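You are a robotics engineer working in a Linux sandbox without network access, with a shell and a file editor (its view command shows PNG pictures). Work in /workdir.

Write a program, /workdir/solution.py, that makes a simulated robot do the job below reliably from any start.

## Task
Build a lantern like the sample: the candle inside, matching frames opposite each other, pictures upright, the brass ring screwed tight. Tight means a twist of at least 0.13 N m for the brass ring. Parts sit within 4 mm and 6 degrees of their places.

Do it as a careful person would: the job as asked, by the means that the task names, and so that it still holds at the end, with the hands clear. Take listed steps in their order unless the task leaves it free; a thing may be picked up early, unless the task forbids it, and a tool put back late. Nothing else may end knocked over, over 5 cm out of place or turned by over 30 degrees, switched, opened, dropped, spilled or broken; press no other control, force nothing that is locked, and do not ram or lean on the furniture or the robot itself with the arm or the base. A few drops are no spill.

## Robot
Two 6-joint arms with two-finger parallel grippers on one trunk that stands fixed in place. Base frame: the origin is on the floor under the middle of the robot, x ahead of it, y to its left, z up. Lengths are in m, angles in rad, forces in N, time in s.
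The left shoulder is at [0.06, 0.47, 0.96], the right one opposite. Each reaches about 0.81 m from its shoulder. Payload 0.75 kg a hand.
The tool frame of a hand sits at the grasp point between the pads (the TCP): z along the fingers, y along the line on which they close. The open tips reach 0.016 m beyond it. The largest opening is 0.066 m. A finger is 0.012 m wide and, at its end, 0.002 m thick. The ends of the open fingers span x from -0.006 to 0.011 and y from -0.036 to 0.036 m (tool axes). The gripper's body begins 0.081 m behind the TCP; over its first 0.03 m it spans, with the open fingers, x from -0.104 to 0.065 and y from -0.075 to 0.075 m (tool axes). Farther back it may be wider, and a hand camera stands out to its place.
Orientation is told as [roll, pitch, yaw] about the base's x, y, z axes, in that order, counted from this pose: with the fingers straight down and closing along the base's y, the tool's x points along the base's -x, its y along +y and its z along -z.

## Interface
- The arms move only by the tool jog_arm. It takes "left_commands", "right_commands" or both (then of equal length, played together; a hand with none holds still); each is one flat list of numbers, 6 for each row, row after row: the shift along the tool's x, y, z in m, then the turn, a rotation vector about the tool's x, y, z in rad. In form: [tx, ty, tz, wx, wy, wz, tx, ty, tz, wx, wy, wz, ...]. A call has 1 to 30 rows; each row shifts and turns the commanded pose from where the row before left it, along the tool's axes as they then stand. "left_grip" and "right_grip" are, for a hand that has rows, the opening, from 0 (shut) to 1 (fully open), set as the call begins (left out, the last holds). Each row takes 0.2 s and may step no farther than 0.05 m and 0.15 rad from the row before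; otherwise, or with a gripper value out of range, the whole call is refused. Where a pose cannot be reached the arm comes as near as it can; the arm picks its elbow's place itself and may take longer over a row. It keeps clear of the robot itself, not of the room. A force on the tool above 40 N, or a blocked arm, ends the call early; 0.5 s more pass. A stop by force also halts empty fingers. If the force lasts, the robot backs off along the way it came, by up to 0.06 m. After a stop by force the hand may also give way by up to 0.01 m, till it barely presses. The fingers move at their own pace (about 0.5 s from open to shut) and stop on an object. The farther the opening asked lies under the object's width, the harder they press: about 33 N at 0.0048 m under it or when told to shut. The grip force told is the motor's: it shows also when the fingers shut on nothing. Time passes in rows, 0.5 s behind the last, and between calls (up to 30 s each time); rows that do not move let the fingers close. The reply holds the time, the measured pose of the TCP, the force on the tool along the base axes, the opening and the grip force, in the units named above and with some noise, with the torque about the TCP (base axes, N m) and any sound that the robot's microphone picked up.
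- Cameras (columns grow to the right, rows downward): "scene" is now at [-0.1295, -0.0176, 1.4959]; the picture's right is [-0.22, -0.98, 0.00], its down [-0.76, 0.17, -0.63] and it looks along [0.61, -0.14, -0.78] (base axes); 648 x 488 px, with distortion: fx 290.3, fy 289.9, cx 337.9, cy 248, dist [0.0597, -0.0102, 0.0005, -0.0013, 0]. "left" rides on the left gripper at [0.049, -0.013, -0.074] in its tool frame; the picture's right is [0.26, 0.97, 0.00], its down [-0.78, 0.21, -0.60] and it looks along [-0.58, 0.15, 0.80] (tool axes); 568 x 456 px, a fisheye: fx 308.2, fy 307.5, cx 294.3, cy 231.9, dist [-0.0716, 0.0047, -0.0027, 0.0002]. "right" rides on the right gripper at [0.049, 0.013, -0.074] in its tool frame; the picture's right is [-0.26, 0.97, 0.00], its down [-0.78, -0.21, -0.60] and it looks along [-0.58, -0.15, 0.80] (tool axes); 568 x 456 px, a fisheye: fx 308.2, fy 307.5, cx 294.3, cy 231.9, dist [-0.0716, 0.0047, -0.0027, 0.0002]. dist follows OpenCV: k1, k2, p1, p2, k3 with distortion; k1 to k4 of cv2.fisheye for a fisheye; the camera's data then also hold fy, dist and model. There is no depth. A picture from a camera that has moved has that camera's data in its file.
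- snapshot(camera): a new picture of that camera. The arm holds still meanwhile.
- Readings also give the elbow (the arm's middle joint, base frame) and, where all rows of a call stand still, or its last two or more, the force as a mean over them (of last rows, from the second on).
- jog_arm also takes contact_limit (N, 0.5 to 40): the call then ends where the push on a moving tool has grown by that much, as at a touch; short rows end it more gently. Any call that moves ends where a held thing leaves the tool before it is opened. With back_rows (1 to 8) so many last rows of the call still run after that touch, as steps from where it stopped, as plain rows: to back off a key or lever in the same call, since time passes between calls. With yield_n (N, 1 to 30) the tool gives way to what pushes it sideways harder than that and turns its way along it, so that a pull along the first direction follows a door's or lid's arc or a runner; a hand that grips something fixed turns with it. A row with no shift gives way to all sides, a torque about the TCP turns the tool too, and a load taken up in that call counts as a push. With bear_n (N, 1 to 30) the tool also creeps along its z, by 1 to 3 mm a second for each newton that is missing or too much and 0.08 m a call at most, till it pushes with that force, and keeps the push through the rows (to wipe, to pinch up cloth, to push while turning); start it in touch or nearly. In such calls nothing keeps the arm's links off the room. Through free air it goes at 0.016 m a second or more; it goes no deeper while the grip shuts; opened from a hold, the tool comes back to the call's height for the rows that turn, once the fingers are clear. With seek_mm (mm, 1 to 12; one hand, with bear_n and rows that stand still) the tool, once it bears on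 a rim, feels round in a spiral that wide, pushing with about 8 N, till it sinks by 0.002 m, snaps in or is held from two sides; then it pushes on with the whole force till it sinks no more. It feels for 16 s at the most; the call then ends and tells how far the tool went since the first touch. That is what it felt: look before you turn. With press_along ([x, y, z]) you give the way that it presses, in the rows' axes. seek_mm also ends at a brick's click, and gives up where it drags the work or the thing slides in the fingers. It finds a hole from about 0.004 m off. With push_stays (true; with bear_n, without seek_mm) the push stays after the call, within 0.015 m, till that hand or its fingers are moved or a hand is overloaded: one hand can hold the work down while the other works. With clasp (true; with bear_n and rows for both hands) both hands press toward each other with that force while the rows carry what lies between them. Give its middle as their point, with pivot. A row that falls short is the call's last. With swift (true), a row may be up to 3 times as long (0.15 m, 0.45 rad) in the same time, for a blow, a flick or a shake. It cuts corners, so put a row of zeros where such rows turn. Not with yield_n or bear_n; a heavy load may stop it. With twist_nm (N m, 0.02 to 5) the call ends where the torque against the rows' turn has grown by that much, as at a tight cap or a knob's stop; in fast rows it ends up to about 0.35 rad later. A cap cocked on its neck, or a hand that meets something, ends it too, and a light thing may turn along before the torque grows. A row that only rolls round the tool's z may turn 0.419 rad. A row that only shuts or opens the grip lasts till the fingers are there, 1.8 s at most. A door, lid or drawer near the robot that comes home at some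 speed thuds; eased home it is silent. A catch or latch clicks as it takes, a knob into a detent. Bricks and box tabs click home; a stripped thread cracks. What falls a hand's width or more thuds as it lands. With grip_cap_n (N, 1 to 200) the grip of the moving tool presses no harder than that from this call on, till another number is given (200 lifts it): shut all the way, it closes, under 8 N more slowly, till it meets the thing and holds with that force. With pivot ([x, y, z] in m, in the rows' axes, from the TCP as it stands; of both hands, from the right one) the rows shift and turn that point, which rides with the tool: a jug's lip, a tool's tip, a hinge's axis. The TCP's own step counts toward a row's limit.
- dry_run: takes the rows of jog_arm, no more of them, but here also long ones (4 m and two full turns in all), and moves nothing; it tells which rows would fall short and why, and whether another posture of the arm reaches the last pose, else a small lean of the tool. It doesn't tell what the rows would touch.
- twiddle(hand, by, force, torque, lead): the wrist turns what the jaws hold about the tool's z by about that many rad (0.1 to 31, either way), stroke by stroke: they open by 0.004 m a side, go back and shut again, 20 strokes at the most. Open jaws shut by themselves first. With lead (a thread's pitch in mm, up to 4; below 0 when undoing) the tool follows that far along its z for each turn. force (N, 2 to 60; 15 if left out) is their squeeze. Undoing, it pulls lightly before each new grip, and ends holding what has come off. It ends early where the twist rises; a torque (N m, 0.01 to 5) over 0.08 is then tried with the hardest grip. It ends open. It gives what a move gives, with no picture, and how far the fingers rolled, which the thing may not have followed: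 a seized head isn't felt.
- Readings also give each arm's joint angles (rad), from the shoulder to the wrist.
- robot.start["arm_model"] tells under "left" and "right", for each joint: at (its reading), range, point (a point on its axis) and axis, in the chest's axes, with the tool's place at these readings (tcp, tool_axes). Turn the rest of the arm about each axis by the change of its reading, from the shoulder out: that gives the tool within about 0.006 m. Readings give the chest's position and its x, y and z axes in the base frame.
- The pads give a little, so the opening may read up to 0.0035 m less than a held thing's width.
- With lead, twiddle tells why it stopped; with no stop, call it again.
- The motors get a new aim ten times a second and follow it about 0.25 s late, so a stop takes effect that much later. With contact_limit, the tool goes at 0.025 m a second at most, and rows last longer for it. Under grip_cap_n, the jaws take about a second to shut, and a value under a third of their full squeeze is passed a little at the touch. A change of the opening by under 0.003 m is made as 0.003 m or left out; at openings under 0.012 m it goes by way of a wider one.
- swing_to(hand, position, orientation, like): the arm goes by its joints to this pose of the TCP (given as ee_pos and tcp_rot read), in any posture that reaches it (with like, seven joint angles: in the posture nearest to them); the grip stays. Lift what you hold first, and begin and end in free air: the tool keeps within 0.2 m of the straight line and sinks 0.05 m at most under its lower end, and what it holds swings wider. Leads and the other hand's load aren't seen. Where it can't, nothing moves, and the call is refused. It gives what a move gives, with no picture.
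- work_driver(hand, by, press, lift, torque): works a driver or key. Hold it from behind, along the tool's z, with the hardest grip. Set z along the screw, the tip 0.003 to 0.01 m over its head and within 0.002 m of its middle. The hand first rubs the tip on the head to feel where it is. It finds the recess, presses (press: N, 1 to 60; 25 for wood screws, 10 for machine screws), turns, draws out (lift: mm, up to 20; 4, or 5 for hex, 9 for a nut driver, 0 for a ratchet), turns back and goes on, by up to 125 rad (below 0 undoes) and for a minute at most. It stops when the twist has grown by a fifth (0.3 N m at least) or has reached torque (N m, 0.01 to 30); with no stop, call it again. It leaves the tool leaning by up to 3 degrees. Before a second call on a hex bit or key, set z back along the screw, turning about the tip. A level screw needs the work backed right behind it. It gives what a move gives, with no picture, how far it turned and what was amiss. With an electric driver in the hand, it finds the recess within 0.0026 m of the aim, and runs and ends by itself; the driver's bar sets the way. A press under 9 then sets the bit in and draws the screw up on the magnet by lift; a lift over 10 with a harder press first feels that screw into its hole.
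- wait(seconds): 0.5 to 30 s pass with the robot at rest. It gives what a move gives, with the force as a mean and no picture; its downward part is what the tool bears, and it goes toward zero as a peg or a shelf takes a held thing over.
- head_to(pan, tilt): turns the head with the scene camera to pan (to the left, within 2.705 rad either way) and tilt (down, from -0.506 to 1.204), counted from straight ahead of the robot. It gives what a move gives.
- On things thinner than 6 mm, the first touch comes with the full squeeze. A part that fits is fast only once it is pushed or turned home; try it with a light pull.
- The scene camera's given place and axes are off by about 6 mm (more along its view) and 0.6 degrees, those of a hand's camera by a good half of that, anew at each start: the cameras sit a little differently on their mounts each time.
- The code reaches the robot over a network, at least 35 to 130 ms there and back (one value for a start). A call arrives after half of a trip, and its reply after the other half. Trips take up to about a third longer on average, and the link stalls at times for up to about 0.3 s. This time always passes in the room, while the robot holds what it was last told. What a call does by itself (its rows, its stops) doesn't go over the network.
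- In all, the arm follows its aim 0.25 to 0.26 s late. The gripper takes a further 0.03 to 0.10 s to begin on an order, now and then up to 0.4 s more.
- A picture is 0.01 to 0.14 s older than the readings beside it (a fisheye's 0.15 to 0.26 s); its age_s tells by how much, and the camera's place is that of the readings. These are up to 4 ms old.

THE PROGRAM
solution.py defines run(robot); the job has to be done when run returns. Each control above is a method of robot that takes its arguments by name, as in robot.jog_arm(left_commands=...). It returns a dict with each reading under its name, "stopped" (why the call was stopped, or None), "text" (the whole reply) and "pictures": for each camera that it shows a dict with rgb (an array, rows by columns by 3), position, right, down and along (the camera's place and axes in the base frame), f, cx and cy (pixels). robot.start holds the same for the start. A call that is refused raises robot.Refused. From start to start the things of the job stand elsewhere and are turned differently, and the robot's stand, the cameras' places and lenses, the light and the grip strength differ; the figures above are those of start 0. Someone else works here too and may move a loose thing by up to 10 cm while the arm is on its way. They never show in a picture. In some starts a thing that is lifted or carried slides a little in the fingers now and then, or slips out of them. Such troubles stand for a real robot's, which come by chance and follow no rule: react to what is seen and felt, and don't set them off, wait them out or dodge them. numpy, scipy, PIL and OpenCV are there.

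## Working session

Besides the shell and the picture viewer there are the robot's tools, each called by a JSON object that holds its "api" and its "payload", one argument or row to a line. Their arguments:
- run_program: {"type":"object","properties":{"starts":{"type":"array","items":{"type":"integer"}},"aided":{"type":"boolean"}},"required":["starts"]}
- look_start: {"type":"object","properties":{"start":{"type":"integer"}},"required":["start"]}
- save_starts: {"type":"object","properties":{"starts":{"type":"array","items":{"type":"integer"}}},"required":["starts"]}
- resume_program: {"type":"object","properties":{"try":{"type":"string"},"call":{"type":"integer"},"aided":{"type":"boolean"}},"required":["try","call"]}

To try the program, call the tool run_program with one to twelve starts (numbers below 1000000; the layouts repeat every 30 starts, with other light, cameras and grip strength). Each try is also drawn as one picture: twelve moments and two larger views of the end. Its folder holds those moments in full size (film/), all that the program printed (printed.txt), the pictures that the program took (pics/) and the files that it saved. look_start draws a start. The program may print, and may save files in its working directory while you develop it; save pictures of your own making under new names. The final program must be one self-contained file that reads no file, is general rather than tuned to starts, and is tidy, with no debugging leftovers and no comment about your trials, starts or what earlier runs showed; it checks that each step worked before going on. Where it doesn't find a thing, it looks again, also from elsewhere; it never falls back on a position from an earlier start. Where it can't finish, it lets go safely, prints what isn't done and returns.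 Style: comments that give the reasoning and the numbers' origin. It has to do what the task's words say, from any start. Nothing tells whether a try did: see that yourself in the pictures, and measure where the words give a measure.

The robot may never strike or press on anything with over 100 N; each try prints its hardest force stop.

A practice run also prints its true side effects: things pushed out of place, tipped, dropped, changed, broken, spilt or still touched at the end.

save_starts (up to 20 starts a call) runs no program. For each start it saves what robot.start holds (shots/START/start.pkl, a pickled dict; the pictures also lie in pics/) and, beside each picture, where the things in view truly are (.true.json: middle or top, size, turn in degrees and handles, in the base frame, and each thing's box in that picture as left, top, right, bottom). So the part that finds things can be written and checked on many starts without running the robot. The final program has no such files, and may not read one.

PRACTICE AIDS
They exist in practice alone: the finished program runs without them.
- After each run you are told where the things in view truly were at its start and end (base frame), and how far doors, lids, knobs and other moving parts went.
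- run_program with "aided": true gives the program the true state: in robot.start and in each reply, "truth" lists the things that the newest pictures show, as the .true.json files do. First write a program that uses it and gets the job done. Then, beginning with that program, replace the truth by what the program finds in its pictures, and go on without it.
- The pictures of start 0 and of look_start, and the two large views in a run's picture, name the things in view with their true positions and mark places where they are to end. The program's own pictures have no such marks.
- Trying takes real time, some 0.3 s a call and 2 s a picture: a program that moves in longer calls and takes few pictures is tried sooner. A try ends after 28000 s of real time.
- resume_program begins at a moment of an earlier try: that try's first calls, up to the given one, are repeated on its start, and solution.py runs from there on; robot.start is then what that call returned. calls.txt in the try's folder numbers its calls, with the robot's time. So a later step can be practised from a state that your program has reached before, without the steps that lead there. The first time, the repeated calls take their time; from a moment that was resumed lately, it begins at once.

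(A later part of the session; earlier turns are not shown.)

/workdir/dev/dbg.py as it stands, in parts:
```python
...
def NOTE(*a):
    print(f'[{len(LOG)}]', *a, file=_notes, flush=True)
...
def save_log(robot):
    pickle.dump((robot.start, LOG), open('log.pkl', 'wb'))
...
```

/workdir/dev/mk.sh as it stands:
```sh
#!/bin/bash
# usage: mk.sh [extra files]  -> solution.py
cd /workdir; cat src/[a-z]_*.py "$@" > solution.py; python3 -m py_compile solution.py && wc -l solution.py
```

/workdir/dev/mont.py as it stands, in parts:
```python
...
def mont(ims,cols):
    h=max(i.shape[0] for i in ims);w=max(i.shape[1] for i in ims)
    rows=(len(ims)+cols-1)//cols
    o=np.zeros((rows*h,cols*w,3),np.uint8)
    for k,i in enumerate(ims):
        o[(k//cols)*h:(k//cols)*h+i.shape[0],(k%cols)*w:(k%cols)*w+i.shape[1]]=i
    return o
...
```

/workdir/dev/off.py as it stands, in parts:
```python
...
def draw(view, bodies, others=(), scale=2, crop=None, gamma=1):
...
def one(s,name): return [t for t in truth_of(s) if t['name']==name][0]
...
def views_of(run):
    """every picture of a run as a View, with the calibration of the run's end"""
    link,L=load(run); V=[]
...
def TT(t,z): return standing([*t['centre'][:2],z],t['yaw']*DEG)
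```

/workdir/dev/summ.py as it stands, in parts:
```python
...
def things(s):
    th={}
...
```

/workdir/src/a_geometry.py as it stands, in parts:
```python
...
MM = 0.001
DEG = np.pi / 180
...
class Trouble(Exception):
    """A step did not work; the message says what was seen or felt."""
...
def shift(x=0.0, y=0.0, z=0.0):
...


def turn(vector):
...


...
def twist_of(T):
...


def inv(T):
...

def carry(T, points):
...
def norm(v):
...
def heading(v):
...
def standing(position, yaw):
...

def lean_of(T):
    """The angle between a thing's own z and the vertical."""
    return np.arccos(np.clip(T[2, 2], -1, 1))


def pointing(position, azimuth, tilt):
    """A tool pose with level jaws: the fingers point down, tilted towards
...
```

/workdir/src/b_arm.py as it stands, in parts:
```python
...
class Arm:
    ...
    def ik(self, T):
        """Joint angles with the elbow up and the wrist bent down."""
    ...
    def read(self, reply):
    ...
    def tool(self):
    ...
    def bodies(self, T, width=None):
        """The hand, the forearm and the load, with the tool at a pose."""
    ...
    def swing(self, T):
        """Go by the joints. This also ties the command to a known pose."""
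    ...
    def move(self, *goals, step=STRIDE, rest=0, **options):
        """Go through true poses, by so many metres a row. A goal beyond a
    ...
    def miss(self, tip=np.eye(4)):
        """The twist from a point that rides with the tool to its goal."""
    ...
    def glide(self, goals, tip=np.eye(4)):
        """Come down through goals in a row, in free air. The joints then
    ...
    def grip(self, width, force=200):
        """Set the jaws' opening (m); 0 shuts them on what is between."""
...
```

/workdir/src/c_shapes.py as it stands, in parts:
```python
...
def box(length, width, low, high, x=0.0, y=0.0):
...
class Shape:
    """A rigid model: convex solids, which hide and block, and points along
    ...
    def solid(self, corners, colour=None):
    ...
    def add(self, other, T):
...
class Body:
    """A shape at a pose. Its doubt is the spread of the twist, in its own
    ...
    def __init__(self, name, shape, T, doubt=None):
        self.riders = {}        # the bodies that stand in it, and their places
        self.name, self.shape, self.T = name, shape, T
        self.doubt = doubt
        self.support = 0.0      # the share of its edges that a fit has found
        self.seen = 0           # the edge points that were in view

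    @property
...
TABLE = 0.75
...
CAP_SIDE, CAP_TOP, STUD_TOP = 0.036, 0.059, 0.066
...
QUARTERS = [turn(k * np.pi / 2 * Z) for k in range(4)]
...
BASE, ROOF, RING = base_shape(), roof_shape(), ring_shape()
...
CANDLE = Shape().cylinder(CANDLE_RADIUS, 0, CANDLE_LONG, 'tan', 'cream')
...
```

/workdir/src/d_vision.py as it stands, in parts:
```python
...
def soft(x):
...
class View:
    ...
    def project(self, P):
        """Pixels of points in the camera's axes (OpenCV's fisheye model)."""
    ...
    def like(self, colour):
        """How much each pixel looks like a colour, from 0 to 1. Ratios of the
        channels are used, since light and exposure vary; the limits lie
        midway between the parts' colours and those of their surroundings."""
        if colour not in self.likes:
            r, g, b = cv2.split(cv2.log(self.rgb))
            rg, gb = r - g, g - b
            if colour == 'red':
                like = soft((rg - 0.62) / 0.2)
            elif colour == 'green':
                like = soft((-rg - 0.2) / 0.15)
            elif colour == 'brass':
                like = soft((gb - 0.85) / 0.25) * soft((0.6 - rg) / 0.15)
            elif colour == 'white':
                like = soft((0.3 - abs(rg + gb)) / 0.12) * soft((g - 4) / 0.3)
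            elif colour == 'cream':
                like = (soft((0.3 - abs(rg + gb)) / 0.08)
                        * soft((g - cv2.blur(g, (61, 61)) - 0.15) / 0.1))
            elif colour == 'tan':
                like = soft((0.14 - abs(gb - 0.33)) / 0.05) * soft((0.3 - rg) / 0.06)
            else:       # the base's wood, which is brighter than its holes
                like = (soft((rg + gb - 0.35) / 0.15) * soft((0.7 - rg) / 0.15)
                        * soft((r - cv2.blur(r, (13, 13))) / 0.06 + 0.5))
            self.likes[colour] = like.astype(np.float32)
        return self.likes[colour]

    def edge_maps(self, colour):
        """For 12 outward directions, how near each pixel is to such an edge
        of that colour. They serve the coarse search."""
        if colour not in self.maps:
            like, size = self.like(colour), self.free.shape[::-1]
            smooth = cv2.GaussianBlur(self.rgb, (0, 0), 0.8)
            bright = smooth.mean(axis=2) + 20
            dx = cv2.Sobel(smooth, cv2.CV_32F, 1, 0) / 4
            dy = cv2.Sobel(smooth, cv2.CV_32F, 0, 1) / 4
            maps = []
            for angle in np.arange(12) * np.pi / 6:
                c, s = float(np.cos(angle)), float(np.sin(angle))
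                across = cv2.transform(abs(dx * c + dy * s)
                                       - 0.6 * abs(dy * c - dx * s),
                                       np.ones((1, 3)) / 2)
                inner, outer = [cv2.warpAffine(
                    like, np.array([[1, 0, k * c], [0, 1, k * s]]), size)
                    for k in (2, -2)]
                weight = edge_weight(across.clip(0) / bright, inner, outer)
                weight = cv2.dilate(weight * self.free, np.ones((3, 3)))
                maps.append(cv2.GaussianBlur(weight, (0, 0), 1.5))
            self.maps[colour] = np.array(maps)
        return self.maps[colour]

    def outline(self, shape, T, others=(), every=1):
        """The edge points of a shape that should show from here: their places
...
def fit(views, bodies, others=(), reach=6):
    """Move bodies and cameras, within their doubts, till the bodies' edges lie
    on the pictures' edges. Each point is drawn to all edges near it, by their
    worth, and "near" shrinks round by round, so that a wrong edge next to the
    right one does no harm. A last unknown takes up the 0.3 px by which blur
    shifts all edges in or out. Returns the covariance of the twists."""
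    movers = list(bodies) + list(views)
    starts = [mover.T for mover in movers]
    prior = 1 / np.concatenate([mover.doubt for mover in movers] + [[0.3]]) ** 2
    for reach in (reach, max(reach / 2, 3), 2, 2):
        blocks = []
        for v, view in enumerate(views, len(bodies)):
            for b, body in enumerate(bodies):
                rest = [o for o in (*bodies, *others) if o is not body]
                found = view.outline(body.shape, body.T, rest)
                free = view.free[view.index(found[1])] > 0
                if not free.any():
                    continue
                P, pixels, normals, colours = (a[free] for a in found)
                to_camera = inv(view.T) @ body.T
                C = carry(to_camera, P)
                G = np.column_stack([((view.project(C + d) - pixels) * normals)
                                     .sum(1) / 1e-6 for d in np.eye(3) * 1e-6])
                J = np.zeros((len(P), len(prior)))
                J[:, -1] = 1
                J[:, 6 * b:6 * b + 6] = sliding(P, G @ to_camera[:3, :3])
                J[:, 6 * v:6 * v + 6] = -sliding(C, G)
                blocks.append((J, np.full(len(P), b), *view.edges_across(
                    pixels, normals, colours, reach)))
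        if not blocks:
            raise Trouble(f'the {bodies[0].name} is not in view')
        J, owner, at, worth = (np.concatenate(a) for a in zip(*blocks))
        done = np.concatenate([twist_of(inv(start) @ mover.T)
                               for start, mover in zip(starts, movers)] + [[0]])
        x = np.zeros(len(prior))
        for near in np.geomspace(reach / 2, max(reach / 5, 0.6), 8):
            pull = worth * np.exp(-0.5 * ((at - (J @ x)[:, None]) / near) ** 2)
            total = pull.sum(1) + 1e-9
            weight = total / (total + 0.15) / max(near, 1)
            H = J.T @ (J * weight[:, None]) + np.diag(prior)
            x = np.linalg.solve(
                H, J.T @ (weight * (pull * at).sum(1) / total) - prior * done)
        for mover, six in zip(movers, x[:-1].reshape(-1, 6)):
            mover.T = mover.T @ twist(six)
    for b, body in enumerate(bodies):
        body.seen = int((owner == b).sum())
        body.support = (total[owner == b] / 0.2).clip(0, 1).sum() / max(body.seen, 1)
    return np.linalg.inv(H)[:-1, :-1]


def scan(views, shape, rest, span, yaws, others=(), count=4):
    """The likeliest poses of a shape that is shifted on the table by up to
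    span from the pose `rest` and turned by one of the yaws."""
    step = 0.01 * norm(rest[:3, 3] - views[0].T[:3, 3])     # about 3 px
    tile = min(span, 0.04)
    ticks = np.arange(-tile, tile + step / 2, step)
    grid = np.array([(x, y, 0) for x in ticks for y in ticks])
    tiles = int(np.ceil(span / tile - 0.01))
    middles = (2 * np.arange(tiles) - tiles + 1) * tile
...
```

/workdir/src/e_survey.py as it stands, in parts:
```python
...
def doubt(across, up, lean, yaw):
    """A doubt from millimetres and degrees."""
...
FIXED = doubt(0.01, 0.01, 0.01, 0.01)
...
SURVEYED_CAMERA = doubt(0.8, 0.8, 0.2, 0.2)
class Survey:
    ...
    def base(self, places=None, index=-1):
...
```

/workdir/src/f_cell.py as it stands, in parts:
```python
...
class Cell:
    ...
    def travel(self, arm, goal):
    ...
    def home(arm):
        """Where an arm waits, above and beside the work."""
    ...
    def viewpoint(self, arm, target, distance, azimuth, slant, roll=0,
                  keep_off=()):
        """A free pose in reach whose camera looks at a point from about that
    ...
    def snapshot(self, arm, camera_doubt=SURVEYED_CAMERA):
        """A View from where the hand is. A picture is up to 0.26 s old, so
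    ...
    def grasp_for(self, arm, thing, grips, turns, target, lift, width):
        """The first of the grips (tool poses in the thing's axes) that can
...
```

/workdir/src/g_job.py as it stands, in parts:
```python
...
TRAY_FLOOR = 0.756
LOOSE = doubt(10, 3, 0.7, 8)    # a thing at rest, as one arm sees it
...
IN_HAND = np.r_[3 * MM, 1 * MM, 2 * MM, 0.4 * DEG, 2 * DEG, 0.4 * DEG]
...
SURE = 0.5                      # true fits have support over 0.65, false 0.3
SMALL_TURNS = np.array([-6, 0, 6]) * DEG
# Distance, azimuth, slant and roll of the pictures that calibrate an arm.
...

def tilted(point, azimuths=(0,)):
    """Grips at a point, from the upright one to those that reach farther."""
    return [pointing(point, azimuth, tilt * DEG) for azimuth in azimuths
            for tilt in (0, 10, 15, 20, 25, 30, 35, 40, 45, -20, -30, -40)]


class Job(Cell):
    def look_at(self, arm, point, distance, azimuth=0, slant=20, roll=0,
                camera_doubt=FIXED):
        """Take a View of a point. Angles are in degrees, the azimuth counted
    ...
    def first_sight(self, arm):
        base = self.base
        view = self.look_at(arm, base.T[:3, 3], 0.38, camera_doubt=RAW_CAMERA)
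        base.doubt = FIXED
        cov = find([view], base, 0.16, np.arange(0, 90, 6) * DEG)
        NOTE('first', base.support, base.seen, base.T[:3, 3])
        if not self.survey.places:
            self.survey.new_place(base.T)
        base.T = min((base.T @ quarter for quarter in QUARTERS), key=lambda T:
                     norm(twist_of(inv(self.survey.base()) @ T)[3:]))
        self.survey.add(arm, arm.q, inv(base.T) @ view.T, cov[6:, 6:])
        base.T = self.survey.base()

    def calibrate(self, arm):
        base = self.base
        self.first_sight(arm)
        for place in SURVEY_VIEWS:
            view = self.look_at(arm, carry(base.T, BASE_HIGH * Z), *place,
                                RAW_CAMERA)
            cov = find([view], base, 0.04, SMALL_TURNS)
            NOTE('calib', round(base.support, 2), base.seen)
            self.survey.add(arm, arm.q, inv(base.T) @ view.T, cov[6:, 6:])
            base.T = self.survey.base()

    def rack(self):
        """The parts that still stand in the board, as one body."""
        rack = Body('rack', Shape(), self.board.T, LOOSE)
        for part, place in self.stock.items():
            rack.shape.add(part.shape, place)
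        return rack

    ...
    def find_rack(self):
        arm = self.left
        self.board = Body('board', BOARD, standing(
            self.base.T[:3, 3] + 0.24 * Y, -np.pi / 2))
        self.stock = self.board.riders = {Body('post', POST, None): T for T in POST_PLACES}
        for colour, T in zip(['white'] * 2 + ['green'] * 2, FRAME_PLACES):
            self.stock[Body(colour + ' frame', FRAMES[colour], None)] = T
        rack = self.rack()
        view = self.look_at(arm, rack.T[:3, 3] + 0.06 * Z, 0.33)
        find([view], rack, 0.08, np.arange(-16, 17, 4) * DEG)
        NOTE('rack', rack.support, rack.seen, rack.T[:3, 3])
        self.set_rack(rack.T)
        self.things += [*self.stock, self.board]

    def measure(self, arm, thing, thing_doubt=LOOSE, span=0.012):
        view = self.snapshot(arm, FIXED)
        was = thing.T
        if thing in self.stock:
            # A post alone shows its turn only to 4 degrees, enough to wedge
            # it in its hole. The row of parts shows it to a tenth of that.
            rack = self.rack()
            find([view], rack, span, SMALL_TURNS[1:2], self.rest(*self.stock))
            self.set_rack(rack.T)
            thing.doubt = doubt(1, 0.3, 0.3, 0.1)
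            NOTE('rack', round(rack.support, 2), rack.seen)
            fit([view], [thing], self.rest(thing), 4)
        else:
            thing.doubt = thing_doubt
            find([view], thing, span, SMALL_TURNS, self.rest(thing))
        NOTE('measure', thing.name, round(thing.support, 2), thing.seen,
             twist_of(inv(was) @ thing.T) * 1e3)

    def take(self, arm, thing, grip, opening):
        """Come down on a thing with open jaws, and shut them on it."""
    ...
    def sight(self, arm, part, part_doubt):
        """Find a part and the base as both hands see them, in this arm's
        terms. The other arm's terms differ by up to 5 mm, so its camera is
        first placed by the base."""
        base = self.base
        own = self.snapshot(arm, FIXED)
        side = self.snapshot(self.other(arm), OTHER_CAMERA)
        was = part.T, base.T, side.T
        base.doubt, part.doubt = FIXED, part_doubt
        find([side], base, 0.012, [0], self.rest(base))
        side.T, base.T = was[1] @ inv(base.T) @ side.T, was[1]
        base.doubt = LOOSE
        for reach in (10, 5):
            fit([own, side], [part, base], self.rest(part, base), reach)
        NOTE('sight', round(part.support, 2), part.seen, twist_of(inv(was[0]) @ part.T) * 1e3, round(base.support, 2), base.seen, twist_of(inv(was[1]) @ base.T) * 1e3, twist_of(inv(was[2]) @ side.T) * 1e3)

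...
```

View /workdir/tmp/a.png

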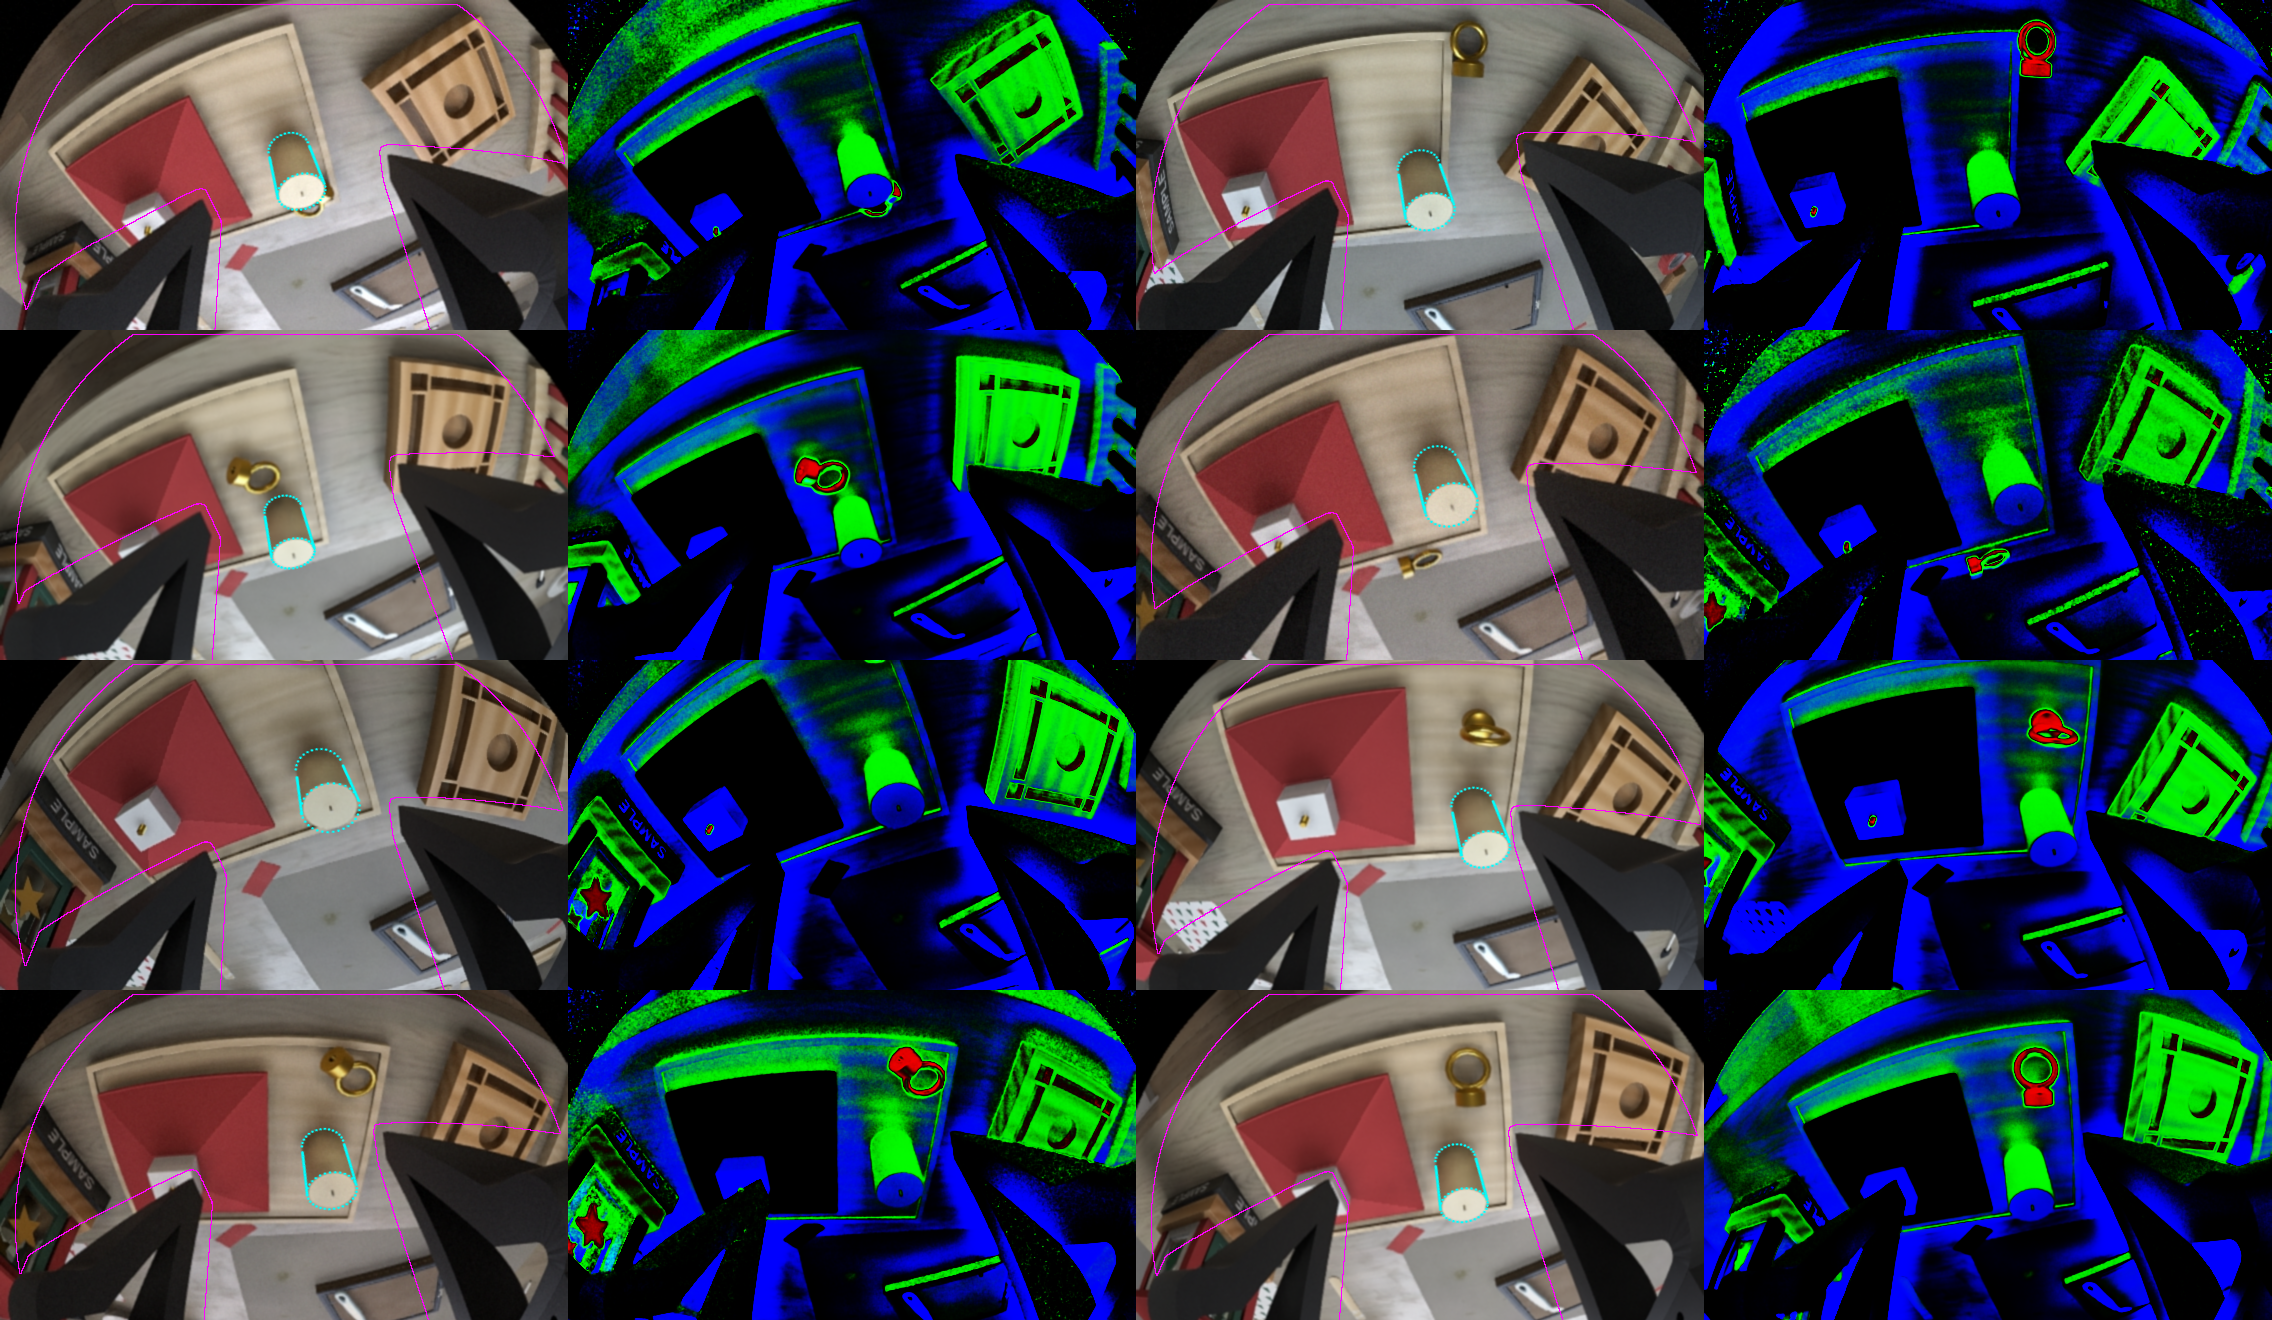

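```bash
cd /workdir; python3 - <<'E'
p='src/d_vision.py'; s=open(p).read()
i=s.index('def scan(')
s=s[:i]+'''def scan(views, shape, poses, span, others=(), count=4):
    """The likeliest places of a shape that has one of the poses, shifted on
    the table by up to span."""
    step = 0.01 * norm(poses[0][:3, 3] - views[0].T[:3, 3])     # about 3 px
    tile = min(span, 0.04)
    ticks = np.arange(-tile, tile + step / 2, step)
    grid = np.array([(x, y, 0) for x in ticks for y in ticks])
    tiles = int(np.ceil(span / tile - 0.01))
    middles = (2 * np.arange(tiles) - tiles + 1) * tile
    every = len(shape.points) // 250 + 1
    found = []
    for x, y, pose in itertools.product(middles, middles, poses):
        T = shift(x, y) @ pose
        score, shown = np.zeros(len(grid)), np.zeros(len(grid))
        for view in views:
            P, _, normals, colours = view.outline(shape, T, others, every)
            index = view.index(view.project(
                carry(inv(view.T) @ T, P).astype(np.float32)[:, None]
                + (grid @ view.T[:3, :3]).astype(np.float32)))
            way = np.round(heading(normals.T) * 6 / np.pi).astype(int) % 12
            for colour in set(colours):
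                mine = colours == colour
                score += view.edge_maps(colour)[
                    way[mine, None], index[0][mine], index[1][mine]].sum(0)
            shown += 0.7 * view.free[index].sum(0) + 0.3 * len(P)
        score /= shown + 30
        found.append((score.max(), shift(*grid[score.argmax()]) @ T))
    best = []
    for _, T in sorted(found, key=lambda f: -f[0]):
        if len(best) < count and all(
                norm(twist_of(inv(B) @ T) * [1, 1, 1, 0.03, 0.03, 0.03]) > 0.012
                for B in best):
            best.append(T)
    return best


def find(views, body, span, poses=None, others=()):
    """Scan for a body round its pose, or round some other poses, fit the
    likeliest places and keep the best. Returns the fit's covariance."""
    cameras = [view.T for view in views]
    trials = []
    for T in scan(views, body.shape, poses or [body.T], span, others):
        body.T = T
        cov = fit(views, [body], others)
        trials.append((body.support, body.T, cov, [view.T for view in views]))
        for view, T in zip(views, cameras):
            view.T = T
    body.support, body.T, cov, cameras = max(trials, key=lambda t: t[0])
    for view, T in zip(views, cameras):
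        view.T = T
    return cov
'''
s=s.replace('''        if not blocks:
            raise Trouble(f'the {bodies[0].name} is not in view')
''','''        if not blocks:
            for body in bodies:
                body.support = 0
            return np.diag(1 / prior[:-1])
''')
s=s.replace('''        blocks = []
        for v, view''','''        blocks, masked = [], np.zeros(len(bodies))
        for v, view''')
s=s.replace('''                if not free.any():''','''                masked[b] += (~free).sum()
                if not free.any():''')
s=s.replace('''        body.seen = int((owner == b).sum())
        body.support = (total[owner == b] / 0.2).clip(0, 1).sum() / max(body.seen, 1)
''','''        # A few points fit anywhere, so those out of view count a little too.
        hits = (total[owner == b] / 0.2).clip(0, 1)
        body.support = hits.sum() / (len(hits) + 0.15 * masked[b] + 15)
''')
s=s.replace('''    def edge_maps(self, colour):''','''    def spots(self, colour, height):
        """The places, at a height, of the largest patches of a colour."""
        patches = cv2.morphologyEx((self.like(colour) > 0.5) * self.free,
                                   cv2.MORPH_CLOSE, np.ones((7, 7)))
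        _, _, sizes, middles = cv2.connectedComponentsWithStats(patches)
        found = []
        for k in np.argsort(-sizes[1:, 4])[:6] + 1:
            ray = self.T[:3, :3] @ np.r_[cv2.fisheye.undistortPoints(
                ((middles[k] - self.centre) / self.focal)[None, None],
                np.eye(3), np.array(self.lens)).ravel(), 1]
            if sizes[k, 4] > 30 and ray[2] < 0:
                found.append(self.T[:3, 3] + ray * (height - self.T[2, 3]) / ray[2])
        return found

    def edge_maps(self, colour):''')
open(p,'w').write(s)
p='src/c_shapes.py'; s=open(p).read()
s=s.replace("        self.seen = 0           # the edge points that were in view\n","")
open(p,'w').write(s)
p='src/a_geometry.py'; s=open(p).read()
s=s.replace('''def lean_of(T):''','''def spun(T, degrees):
    """A pose, turned about the plumb line by each of some angles."""
    return [standing(T[:3, 3], angle * DEG) @ shift(*-T[:3, 3]) @ T
            for angle in degrees]


def lean_of(T):''')
open(p,'w').write(s)
E
cat > tmp/t1.py <<'E'
exec(open('/workdir/dev/off.py').read())
ims=[]
def rests(p):
    out=spun(shift(p[0],p[1],TRAY_FLOOR),range(0,180,20))
    for yaw in range(0,360,15):
        for roll in (0,35,70,110,145):
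            out.append(standing((p[0],p[1],.764),yaw*DEG)@turn(100*DEG*X)@turn(roll*DEG*Z)@shift(z=-.02))
    return out
for run in ['014_start7','014_start28','014_start12','014_start2','013_start4','013_start9','013_start13','013_start20']:
    s=int(run.split('start')[1])
    link,L,V=views_of(run); vs=V[7:10]
    for v in vs: v.doubt=doubt(1.5,1.5,.3,.3)
    roof=Body('roof',ROOF,TT(one(s,'lantern roof'),TRAY_FLOOR),LOOSE); find(vs[:1],roof,.02)
    c=Body('candle',CANDLE,TT(one(s,'cream candle'),TRAY_FLOOR),doubt(10,3,.7,.01)); find(vs[2:],c,.016,None,[roof])
    for v in vs: v.T=v.T0
    t=one(s,'brass ring'); print(s,t['centre'],t['tilt'],t['yaw'])
    best=None
    for p in vs[0].spots('brass',.765)+vs[2].spots('brass',.765):
        if norm(p[:2]-c.T[:2,3])>.2: continue
        t0=time.time()
        r=Body('ring',RING,None,doubt(6,6,15,20)); find([vs[0],vs[2]],r,.012,rests(p),[roof,c]); 
        print('   ',(p-t['centre'])*1e3,'%.2f'%r.support,(carry(r.T,.0237*Z)-t['centre'])*1e3,'tilt %.0f roll %.0f'%(lean_of(r.T)/DEG,np.arcsin(r.T[2,0])/DEG),'%.1fs'%(time.time()-t0))
        if best is None or r.support>best[0].support: best=r,[draw(v,[r],[roof,c],scale=4,crop=330) for v in (vs[0],vs[2])]
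        for v in vs: v.T=v.T0
    ims+=best[1]
cv2.imwrite('tmp/a.png',mont(ims,4))
E
python3 tmp/t1.py
```

```text
7 [0.501, -0.263, 0.766] 97 39.0
    [-13.98   5.98  -1.  ] 0.40 [-16.29  -5.52   2.69] tilt 78 roll 59 0.6s
    [-7.15 17.64 -1.  ] 0.28 [-16.3   11.75  13.7 ] tilt 12 roll -11 0.3s
28 [0.264, -0.125, 0.759] 99 -93.0
    [18.19  1.36  6.  ] 0.74 [ 6.84  3.31 -0.14] tilt 101 roll 22 0.6s
    [11.22  0.49  6.  ] 0.75 [6.61 3.22 0.02] tilt 101 roll 22 0.4s
12 [0.433, -0.285, 0.764] 104 133.0
    [-14.92 -12.87   1.  ] 0.61 [-0.41 -2.99 -4.37] tilt 107 roll -1 0.5s
    [-13.66 -14.33   1.  ] 0.61 [ 0.73 -2.93 -5.45] tilt 106 roll 5 0.4s
    [11.05  1.48  1.  ] 0.61 [ 0.13 -3.19 -4.76] tilt 107 roll -1 0.4s
2 [0.461, -0.294, 0.759] 99 176.0
    [ -5.62 -15.07   6.  ] 0.38 [-2.68  0.33  0.38] tilt 101 roll 66 0.5s
    [ -6.5  -15.33   6.  ] 0.40 [-1.84  0.73  0.14] tilt 99 roll 22 0.4s
4 [0.361, -0.248, 0.766] 98 144.0
    [-6.26 -7.04 -1.  ] 0.55 [ 3.61  7.13 -4.61] tilt 98 roll -5 0.5s
9 [0.304, -0.198, 0.78] 0 -92.0
    [ -2.13   4.32 -15.  ] 0.65 [-1.33  4.71 -3.61] tilt 0 roll 0 0.6s
    [ -0.46   5.45 -15.  ] 0.64 [-1.22  4.82 -3.72] tilt 0 roll 0 0.4s
13 [0.283, -0.201, 0.764] 104 135.0
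    [-11.87 -12.34   1.  ] 0.71 [ 0.75 -0.73 -4.95] tilt 105 roll -0 0.6s
    [-11.84 -12.32   1.  ] 0.72 [ 0.37 -1.01 -4.  ] tilt 105 roll 6 0.4s
    [11.75  3.48  1.  ] 0.72 [ 0.77 -0.84 -4.45] tilt 105 roll 5 0.4s
20 [0.44, -0.21, 0.764] 104 -99.0
    [15.4  -8.63  1.  ] 0.81 [ 1.72 -5.37 -5.4 ] tilt 103 roll -2 0.7s
    [ 7.54 -8.48  1.  ] 0.81 [ 1.68 -5.71 -5.25] tilt 103 roll -2 0.4s
```

View /workdir/tmp/a.png

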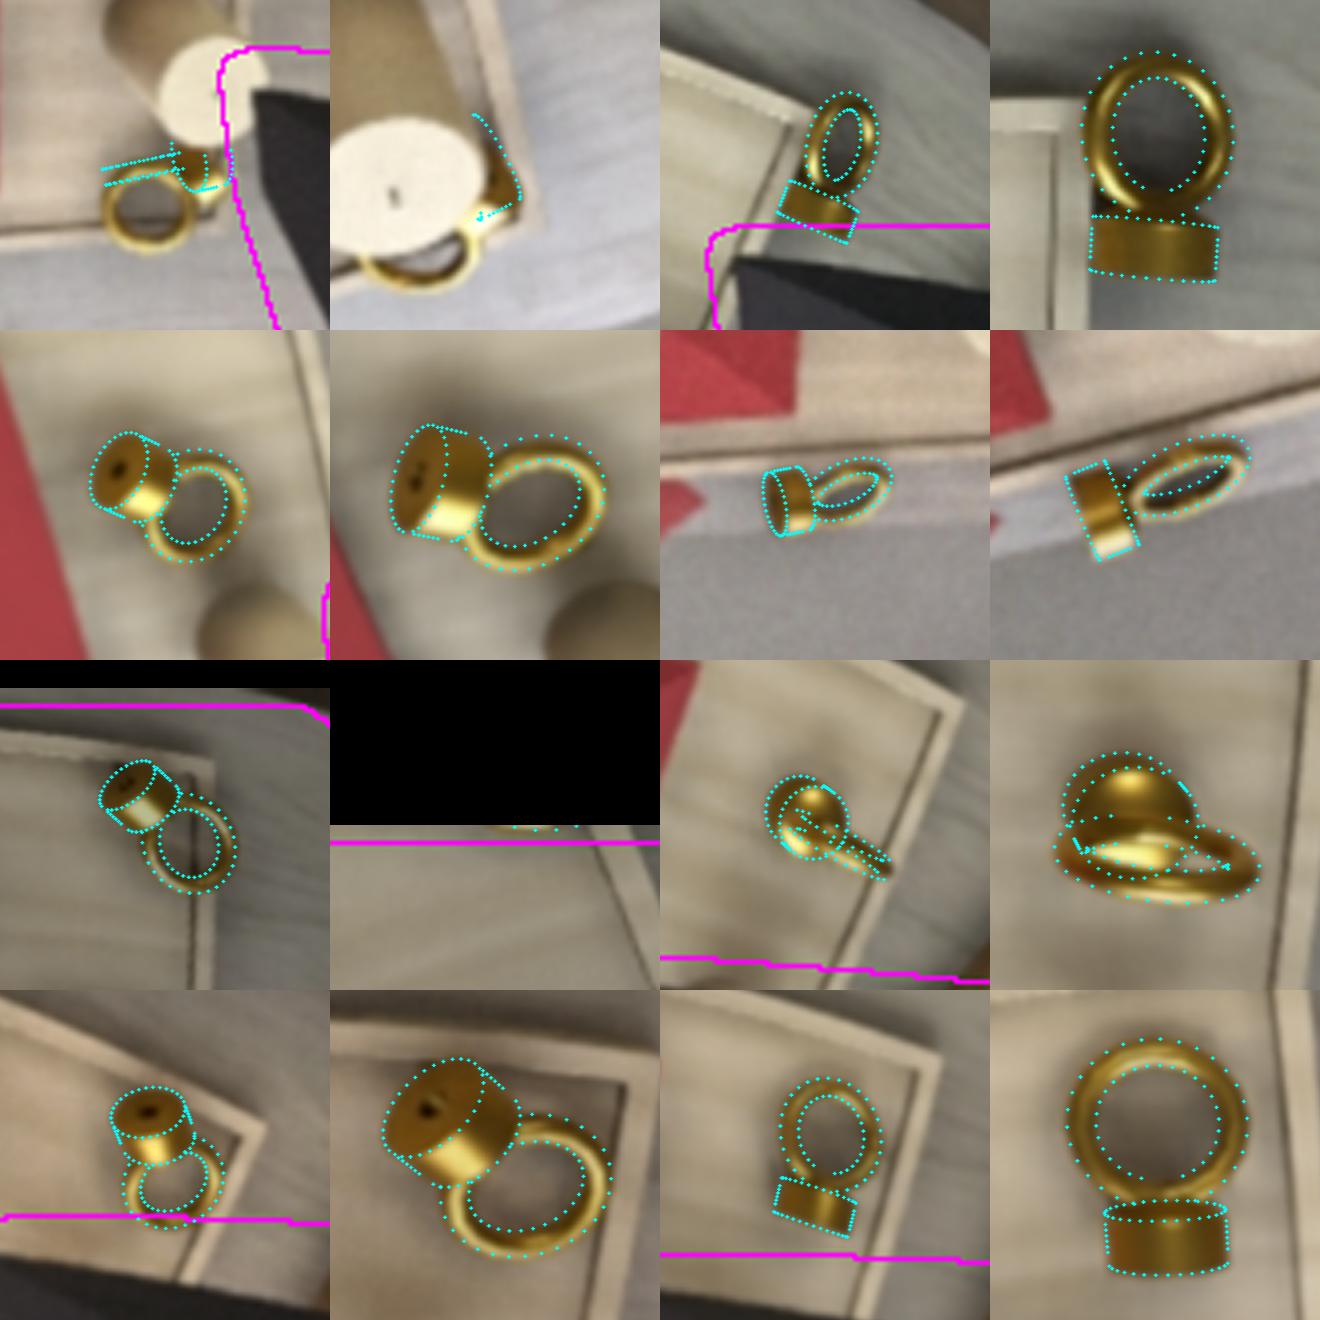

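```bash
cd /workdir; python3 - <<'E'
p='src/d_vision.py'; s=open(p).read()
s=s.replace("like = soft((gb - 0.85) / 0.25) * soft((0.6 - rg) / 0.15)","like = soft((gb - rg - 0.32) / 0.1) * soft((0.4 - abs(rg - 0.25)) / 0.1)")
open(p,'w').write(s)
E
python3 tmp/t1.py
```

```text
7 [0.501, -0.263, 0.766] 97 39.0
    [-5.02 -3.95 -1.  ] 0.66 [ 1.71 -2.94 -5.37] tilt 97 roll 5 0.4s
    [-7.65 17.56 -1.  ] 0.54 [-1.03  8.78 -3.81] tilt 119 roll 45 0.3s
    [ 13.8  -11.56  -1.  ] 0.65 [ 3.08 -2.44 -6.53] tilt 95 roll 6 0.3s
28 [0.264, -0.125, 0.759] 99 -93.0
    [ 8.2  -0.93  6.  ] 0.86 [ 6.65  3.5  -0.18] tilt 100 roll 22 0.4s
    [9.9  0.26 6.  ] 0.86 [6.7  3.24 0.09] tilt 100 roll 22 0.3s
    [ 26.11 128.24   6.  ] 0.32 [ 41.97 125.86  -0.53] tilt 110 roll 41 0.3s
    [ 147.53 -202.95    6.  ] 0.00 [ 135.53 -203.85   20.7 ] tilt 0 roll 0 0.2s
12 [0.433, -0.285, 0.764] 104 133.0
    [-5.35 -6.58  1.  ] 0.83 [ 1.56 -3.12 -5.73] tilt 104 roll -0 0.5s
    [-4.56 -6.29  1.  ] 0.83 [ 1.69 -3.13 -5.83] tilt 104 roll -0 0.4s
2 [0.461, -0.294, 0.759] 99 176.0
    [-5.09 -7.25  6.  ] 0.62 [-1.2   0.88 -0.47] tilt 99 roll 22 0.4s
    [ -5.06 -10.93   6.  ] 0.62 [-1.09  0.47 -0.64] tilt 99 roll 22 0.3s
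    [-16.2    8.51   6.  ] 0.62 [-1.69  0.55 -0.08] tilt 99 roll 23 0.3s
4 [0.361, -0.248, 0.766] 98 144.0
    [-0.16  1.06 -1.  ] 0.73 [ 2.9   8.01 -5.73] tilt 98 roll 8 0.4s
    [ 101.74 -184.66   -1.  ] 0.00 [  93.62 -173.34   13.7 ] tilt 0 roll -0 0.2s
9 [0.304, -0.198, 0.78] 0 -92.0
    [ -0.55   5.91 -15.  ] 0.75 [-0.95  5.21 -4.63] tilt 1 roll -0 0.4s
    [  0.57   6.08 -15.  ] 0.75 [-1.22  4.8  -4.17] tilt 1 roll -0 0.3s
    [  67.14 -150.31  -15.  ] 0.00 [  55.18 -148.03   -0.29] tilt 0 roll -0 0.2s
13 [0.283, -0.201, 0.764] 104 135.0
    [-6.32 -7.5   1.  ] 0.86 [ 0.23 -1.14 -3.12] tilt 105 roll 7 0.4s
    [-4.71 -6.96  1.  ] 0.86 [ 0.36 -1.05 -3.23] tilt 104 roll 7 0.3s
20 [0.44, -0.21, 0.764] 104 -99.0
    [ 2.66 -8.35  1.  ] 0.87 [ 1.48 -5.7  -4.74] tilt 103 roll -1 0.4s
    [ 3.72 -7.89  1.  ] 0.87 [ 1.52 -5.7  -4.64] tilt 103 roll -1 0.3s
```

```bash
cd /workdir; python3 - <<'E'
p='src/g_job.py'; s=open(p).read()
s=s.replace("SMALL_TURNS = np.array([-6, 0, 6]) * DEG","SMALL_TURNS = (-6, 0, 6)")
s=s.replace("find([view], base, 0.16, np.arange(0, 90, 6) * DEG)","find([view], base, 0.16, spun(base.T, range(0, 90, 6)))")
s=s.replace("find([view], base, 0.04, SMALL_TURNS)","find([view], base, 0.04, spun(base.T, SMALL_TURNS))")
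s=s.replace("find([view], rack, 0.08, np.arange(-16, 17, 4) * DEG)","find([view], rack, 0.08, spun(rack.T, range(-16, 17, 4)))")
s=s.replace("find([view], rack, span, SMALL_TURNS[1:2], self.rest(*self.stock))","find([view], rack, span, None, self.rest(*self.stock))")
s=s.replace("find([view], thing, span, SMALL_TURNS, self.rest(thing))","find([view], thing, span, spun(thing.T, SMALL_TURNS), self.rest(thing))")
s=s.replace("find([side], base, 0.012, [0], self.rest(base))","find([side], base, 0.012, None, self.rest(base))")
for n in ('base','rack','thing','part'): s=s.replace(f' {n}.seen,','').replace(f', {n}.seen)',')')
s=s.replace('''    def rack(self):''','''    def search(self, arm, thing, span, turns):
        """Look for a thing within a span of its pose, from one place after
        another, and then once more from right above where it was found."""
        guess = thing.T
        for place in SEARCH_VIEWS:
            view = self.look_at(arm, carry(guess, thing.shape.middle), *place)
            find([view], thing, span, spun(guess, turns), self.rest(thing))
            NOTE('search', thing.name, round(thing.support, 2), thing.T[:3, 3] * 1e3)
            if thing.support > SURE:
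                return
        thing.T = guess
        raise Trouble(f'the {thing.name} is not to be seen')

    def find_ring(self):
        arm, ring = self.right, self.ring
        guess = carry(ring.T, RING.middle)
        ring.doubt = doubt(6, 6, 15, 20)
        for place in SEARCH_VIEWS:
            view = self.look_at(arm, guess, *place)
            for spot in sorted(view.spots('brass', TRAY_FLOOR + 0.01), key=lambda spot: norm(spot - guess)):
                if norm(spot - guess) > 0.25: continue
                find([view], ring, 0.016, ring_rests(spot), self.rest(ring))
                NOTE('ring spot', spot * 1e3, round(ring.support, 2))
                if ring.support > 0.4:
                    views = [self.look_at(arm, spot, 0.18, azimuth, 25, 0, SURVEYED_CAMERA) for azimuth in (-50, 30)]
                    find(views, ring, 0.016, ring_rests(spot), self.rest(ring))
                    NOTE('ring', round(ring.support, 2), carry(ring.T, 0.0237 * Z) * 1e3, lean_of(ring.T) / DEG)
                    if ring.support > SURE:
                        return
        raise Trouble('the ring is not to be seen')

    def rack(self):''')
s=s.replace('''

def tilted(''','''SEARCH_VIEWS = [(0.33, 0, 15), (0.33, -40, 30), (0.33, 40, 30), (0.42, 0, 5)]


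def ring_rests(spot):
    """The poses in which the ring may rest: on its nut, or on its side, where
    the eye droops by some 10 degrees and may lean on something."""
    middle = shift(spot[0], spot[1], TRAY_FLOOR + 0.008)
    return spun(shift(spot[0], spot[1], TRAY_FLOOR), range(0, 180, 20)) + [
        T @ turn(roll * DEG * Z) @ shift(z=-0.02) for roll in range(0, 180, 36)
        for T in spun(middle @ turn(100 * DEG * X), range(0, 360, 15))]


def tilted(''',1)
open(p,'w').write(s)
E
cat > dev/e10.py <<'E'
def run(robot):
    job=Job(robot); l,r=job.left,job.right
    try:
        for a in (l,r): a.swing(job.home(a))
        job.stock={}
        job.base=Body('base',BASE,standing((.42,-.04,TABLE),0))
        unknown=Body('unknown',Shape().solid(box(1,2,.7,.875,.7)),np.eye(4)); job.things=[unknown]
        job.calibrate(r)
        keep=Body('keep',Shape().solid(box(.6,.4,.7,1.01,.45,-.65)),np.eye(4)); job.things.append(keep)
        unknown.shape.solids_=unknown.shape.solids
        b=job.base.T[:3,3]
        roof=Body('roof',ROOF,standing((b[0],b[1]-.29,TRAY_FLOOR),0),LOOSE)
        rest=job.rest; job.rest=lambda *but: rest(*but) if not any(x in (roof,sample,candle) for x in but) else [t for t in rest(*but) if t not in (unknown,keep)]
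        sample=Body('sample',ROOF,None,LOOSE); candle=Body('candle',CANDLE,None,doubt(10,3,.7,.01))
        job.search(r,roof,.12,range(0,90,7))
        sample.T=standing((*(roof.T[:2,3]-[0,.21]),.897),0); job.search(r,sample,.12,range(0,90,7))
        sample.shape=Shape().add(ROOF,np.eye(4)).add(RING,shift(z=CAP_TOP)).solid(box(.14,.14,-.147,0))
        job.things=[job.base,roof,sample]; job.rest=rest
        candle.T=standing((*(roof.T[:2,3]+[.03,.125]),TRAY_FLOOR),0); job.search(r,candle,.12,[0]); job.things.append(candle)
        ring=job.ring=Body('ring',RING,standing((*(roof.T[:2,3]+[-.04,.125]),TRAY_FLOOR),0)); job.find_ring(); job.things.append(ring)
        ring.T=standing(ring.T[:3,3],heading(ring.T[:,0]))
        grip,ring.T,_=job.grasp_for(r,ring,[pointing((0,0,.030),0,0)],QUARTERS[::2],ring.T,.08,.03)
        job.take(r,ring,grip,.03)
        r.move(shift(z=.09)@r.goal,step=.01)
        def pose(h,yaw): return standing(carry(roof.T,(CAP_TOP+h)*Z),yaw)@inv(r.hold)
        yaw=max(np.arange(0,360,10)*DEG,key=lambda y: -abs(r.ik(pose(0,y))[5]+2.0))
        job.travel(r,pose(.03,yaw))
        job.travel(l,job.viewpoint(l,carry(roof.T,.07*Z),.25,heading(roof.T[:3,3]-l.shoulder),70*DEG,0,r.bodies(r.goal)))
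        def see():
            v=job.snapshot(r,FIXED); job.snapshot(l); ring.T=r.tool()@r.hold; ring.doubt=IN_HAND; was=ring.T,roof.T
            for reach in (10,5): fit([v],[ring,roof],[],reach)
            NOTE('see',round(ring.support,2),twist_of(inv(was[0])@ring.T)*1e3,round(roof.support,2),twist_of(inv(was[1])@roof.T)*1e3,'rel',twist_of(inv(roof.T@shift(z=CAP_TOP))@ring.T)*1e3)
        def foot(): return twist_of(inv(standing(carry(roof.T,CAP_TOP*Z),yaw))@r.tool()@r.hold)*1e3
        see(); r.hold=inv(r.tool())@ring.T
        r.glide([pose(h*MM,yaw) for h in (22,16)],r.hold); see(); r.hold=inv(r.tool())@ring.T
        r.glide([pose(h*MM,yaw) for h in (13,10)],r.hold); NOTE('hover',foot(),r.force)
        r.move(pose(1*MM,yaw),step=.001,rest=2); NOTE('down',foot(),r.force); see()
        for stroke in range(7):
            for k in range(1,7):
                r.move(pose(0*MM,yaw-k*30*DEG),step=.03,rest=2)
                lag=r.miss()[5]
                NOTE('turn',stroke,k,foot(),'lag',round(lag*1e3,1),r.force,r.torque,r.width,round(r.q[5],2))
                if abs(lag)>.06: break
            see()
            r.load=None; r.grip(.046); z=r.goal
            r.move(pose(4*MM,yaw-90*DEG),pose(4*MM,yaw),step=.035,rest=1); job.snapshot(r); job.snapshot(l); r.grip(0); r.load=ring
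            if abs(lag)>.06: break
        r.grip(.046); r.load=None; r.move(shift(z=.08)@r.goal); job.snapshot(l)
    except Trouble as e: print('TROUBLE',e); NOTE('TROUBLE',e)
    finally: save_log(robot)
E
dev/mk.sh dev/dbg.py dev/e10.py
```

```text
1473 solution.py
```

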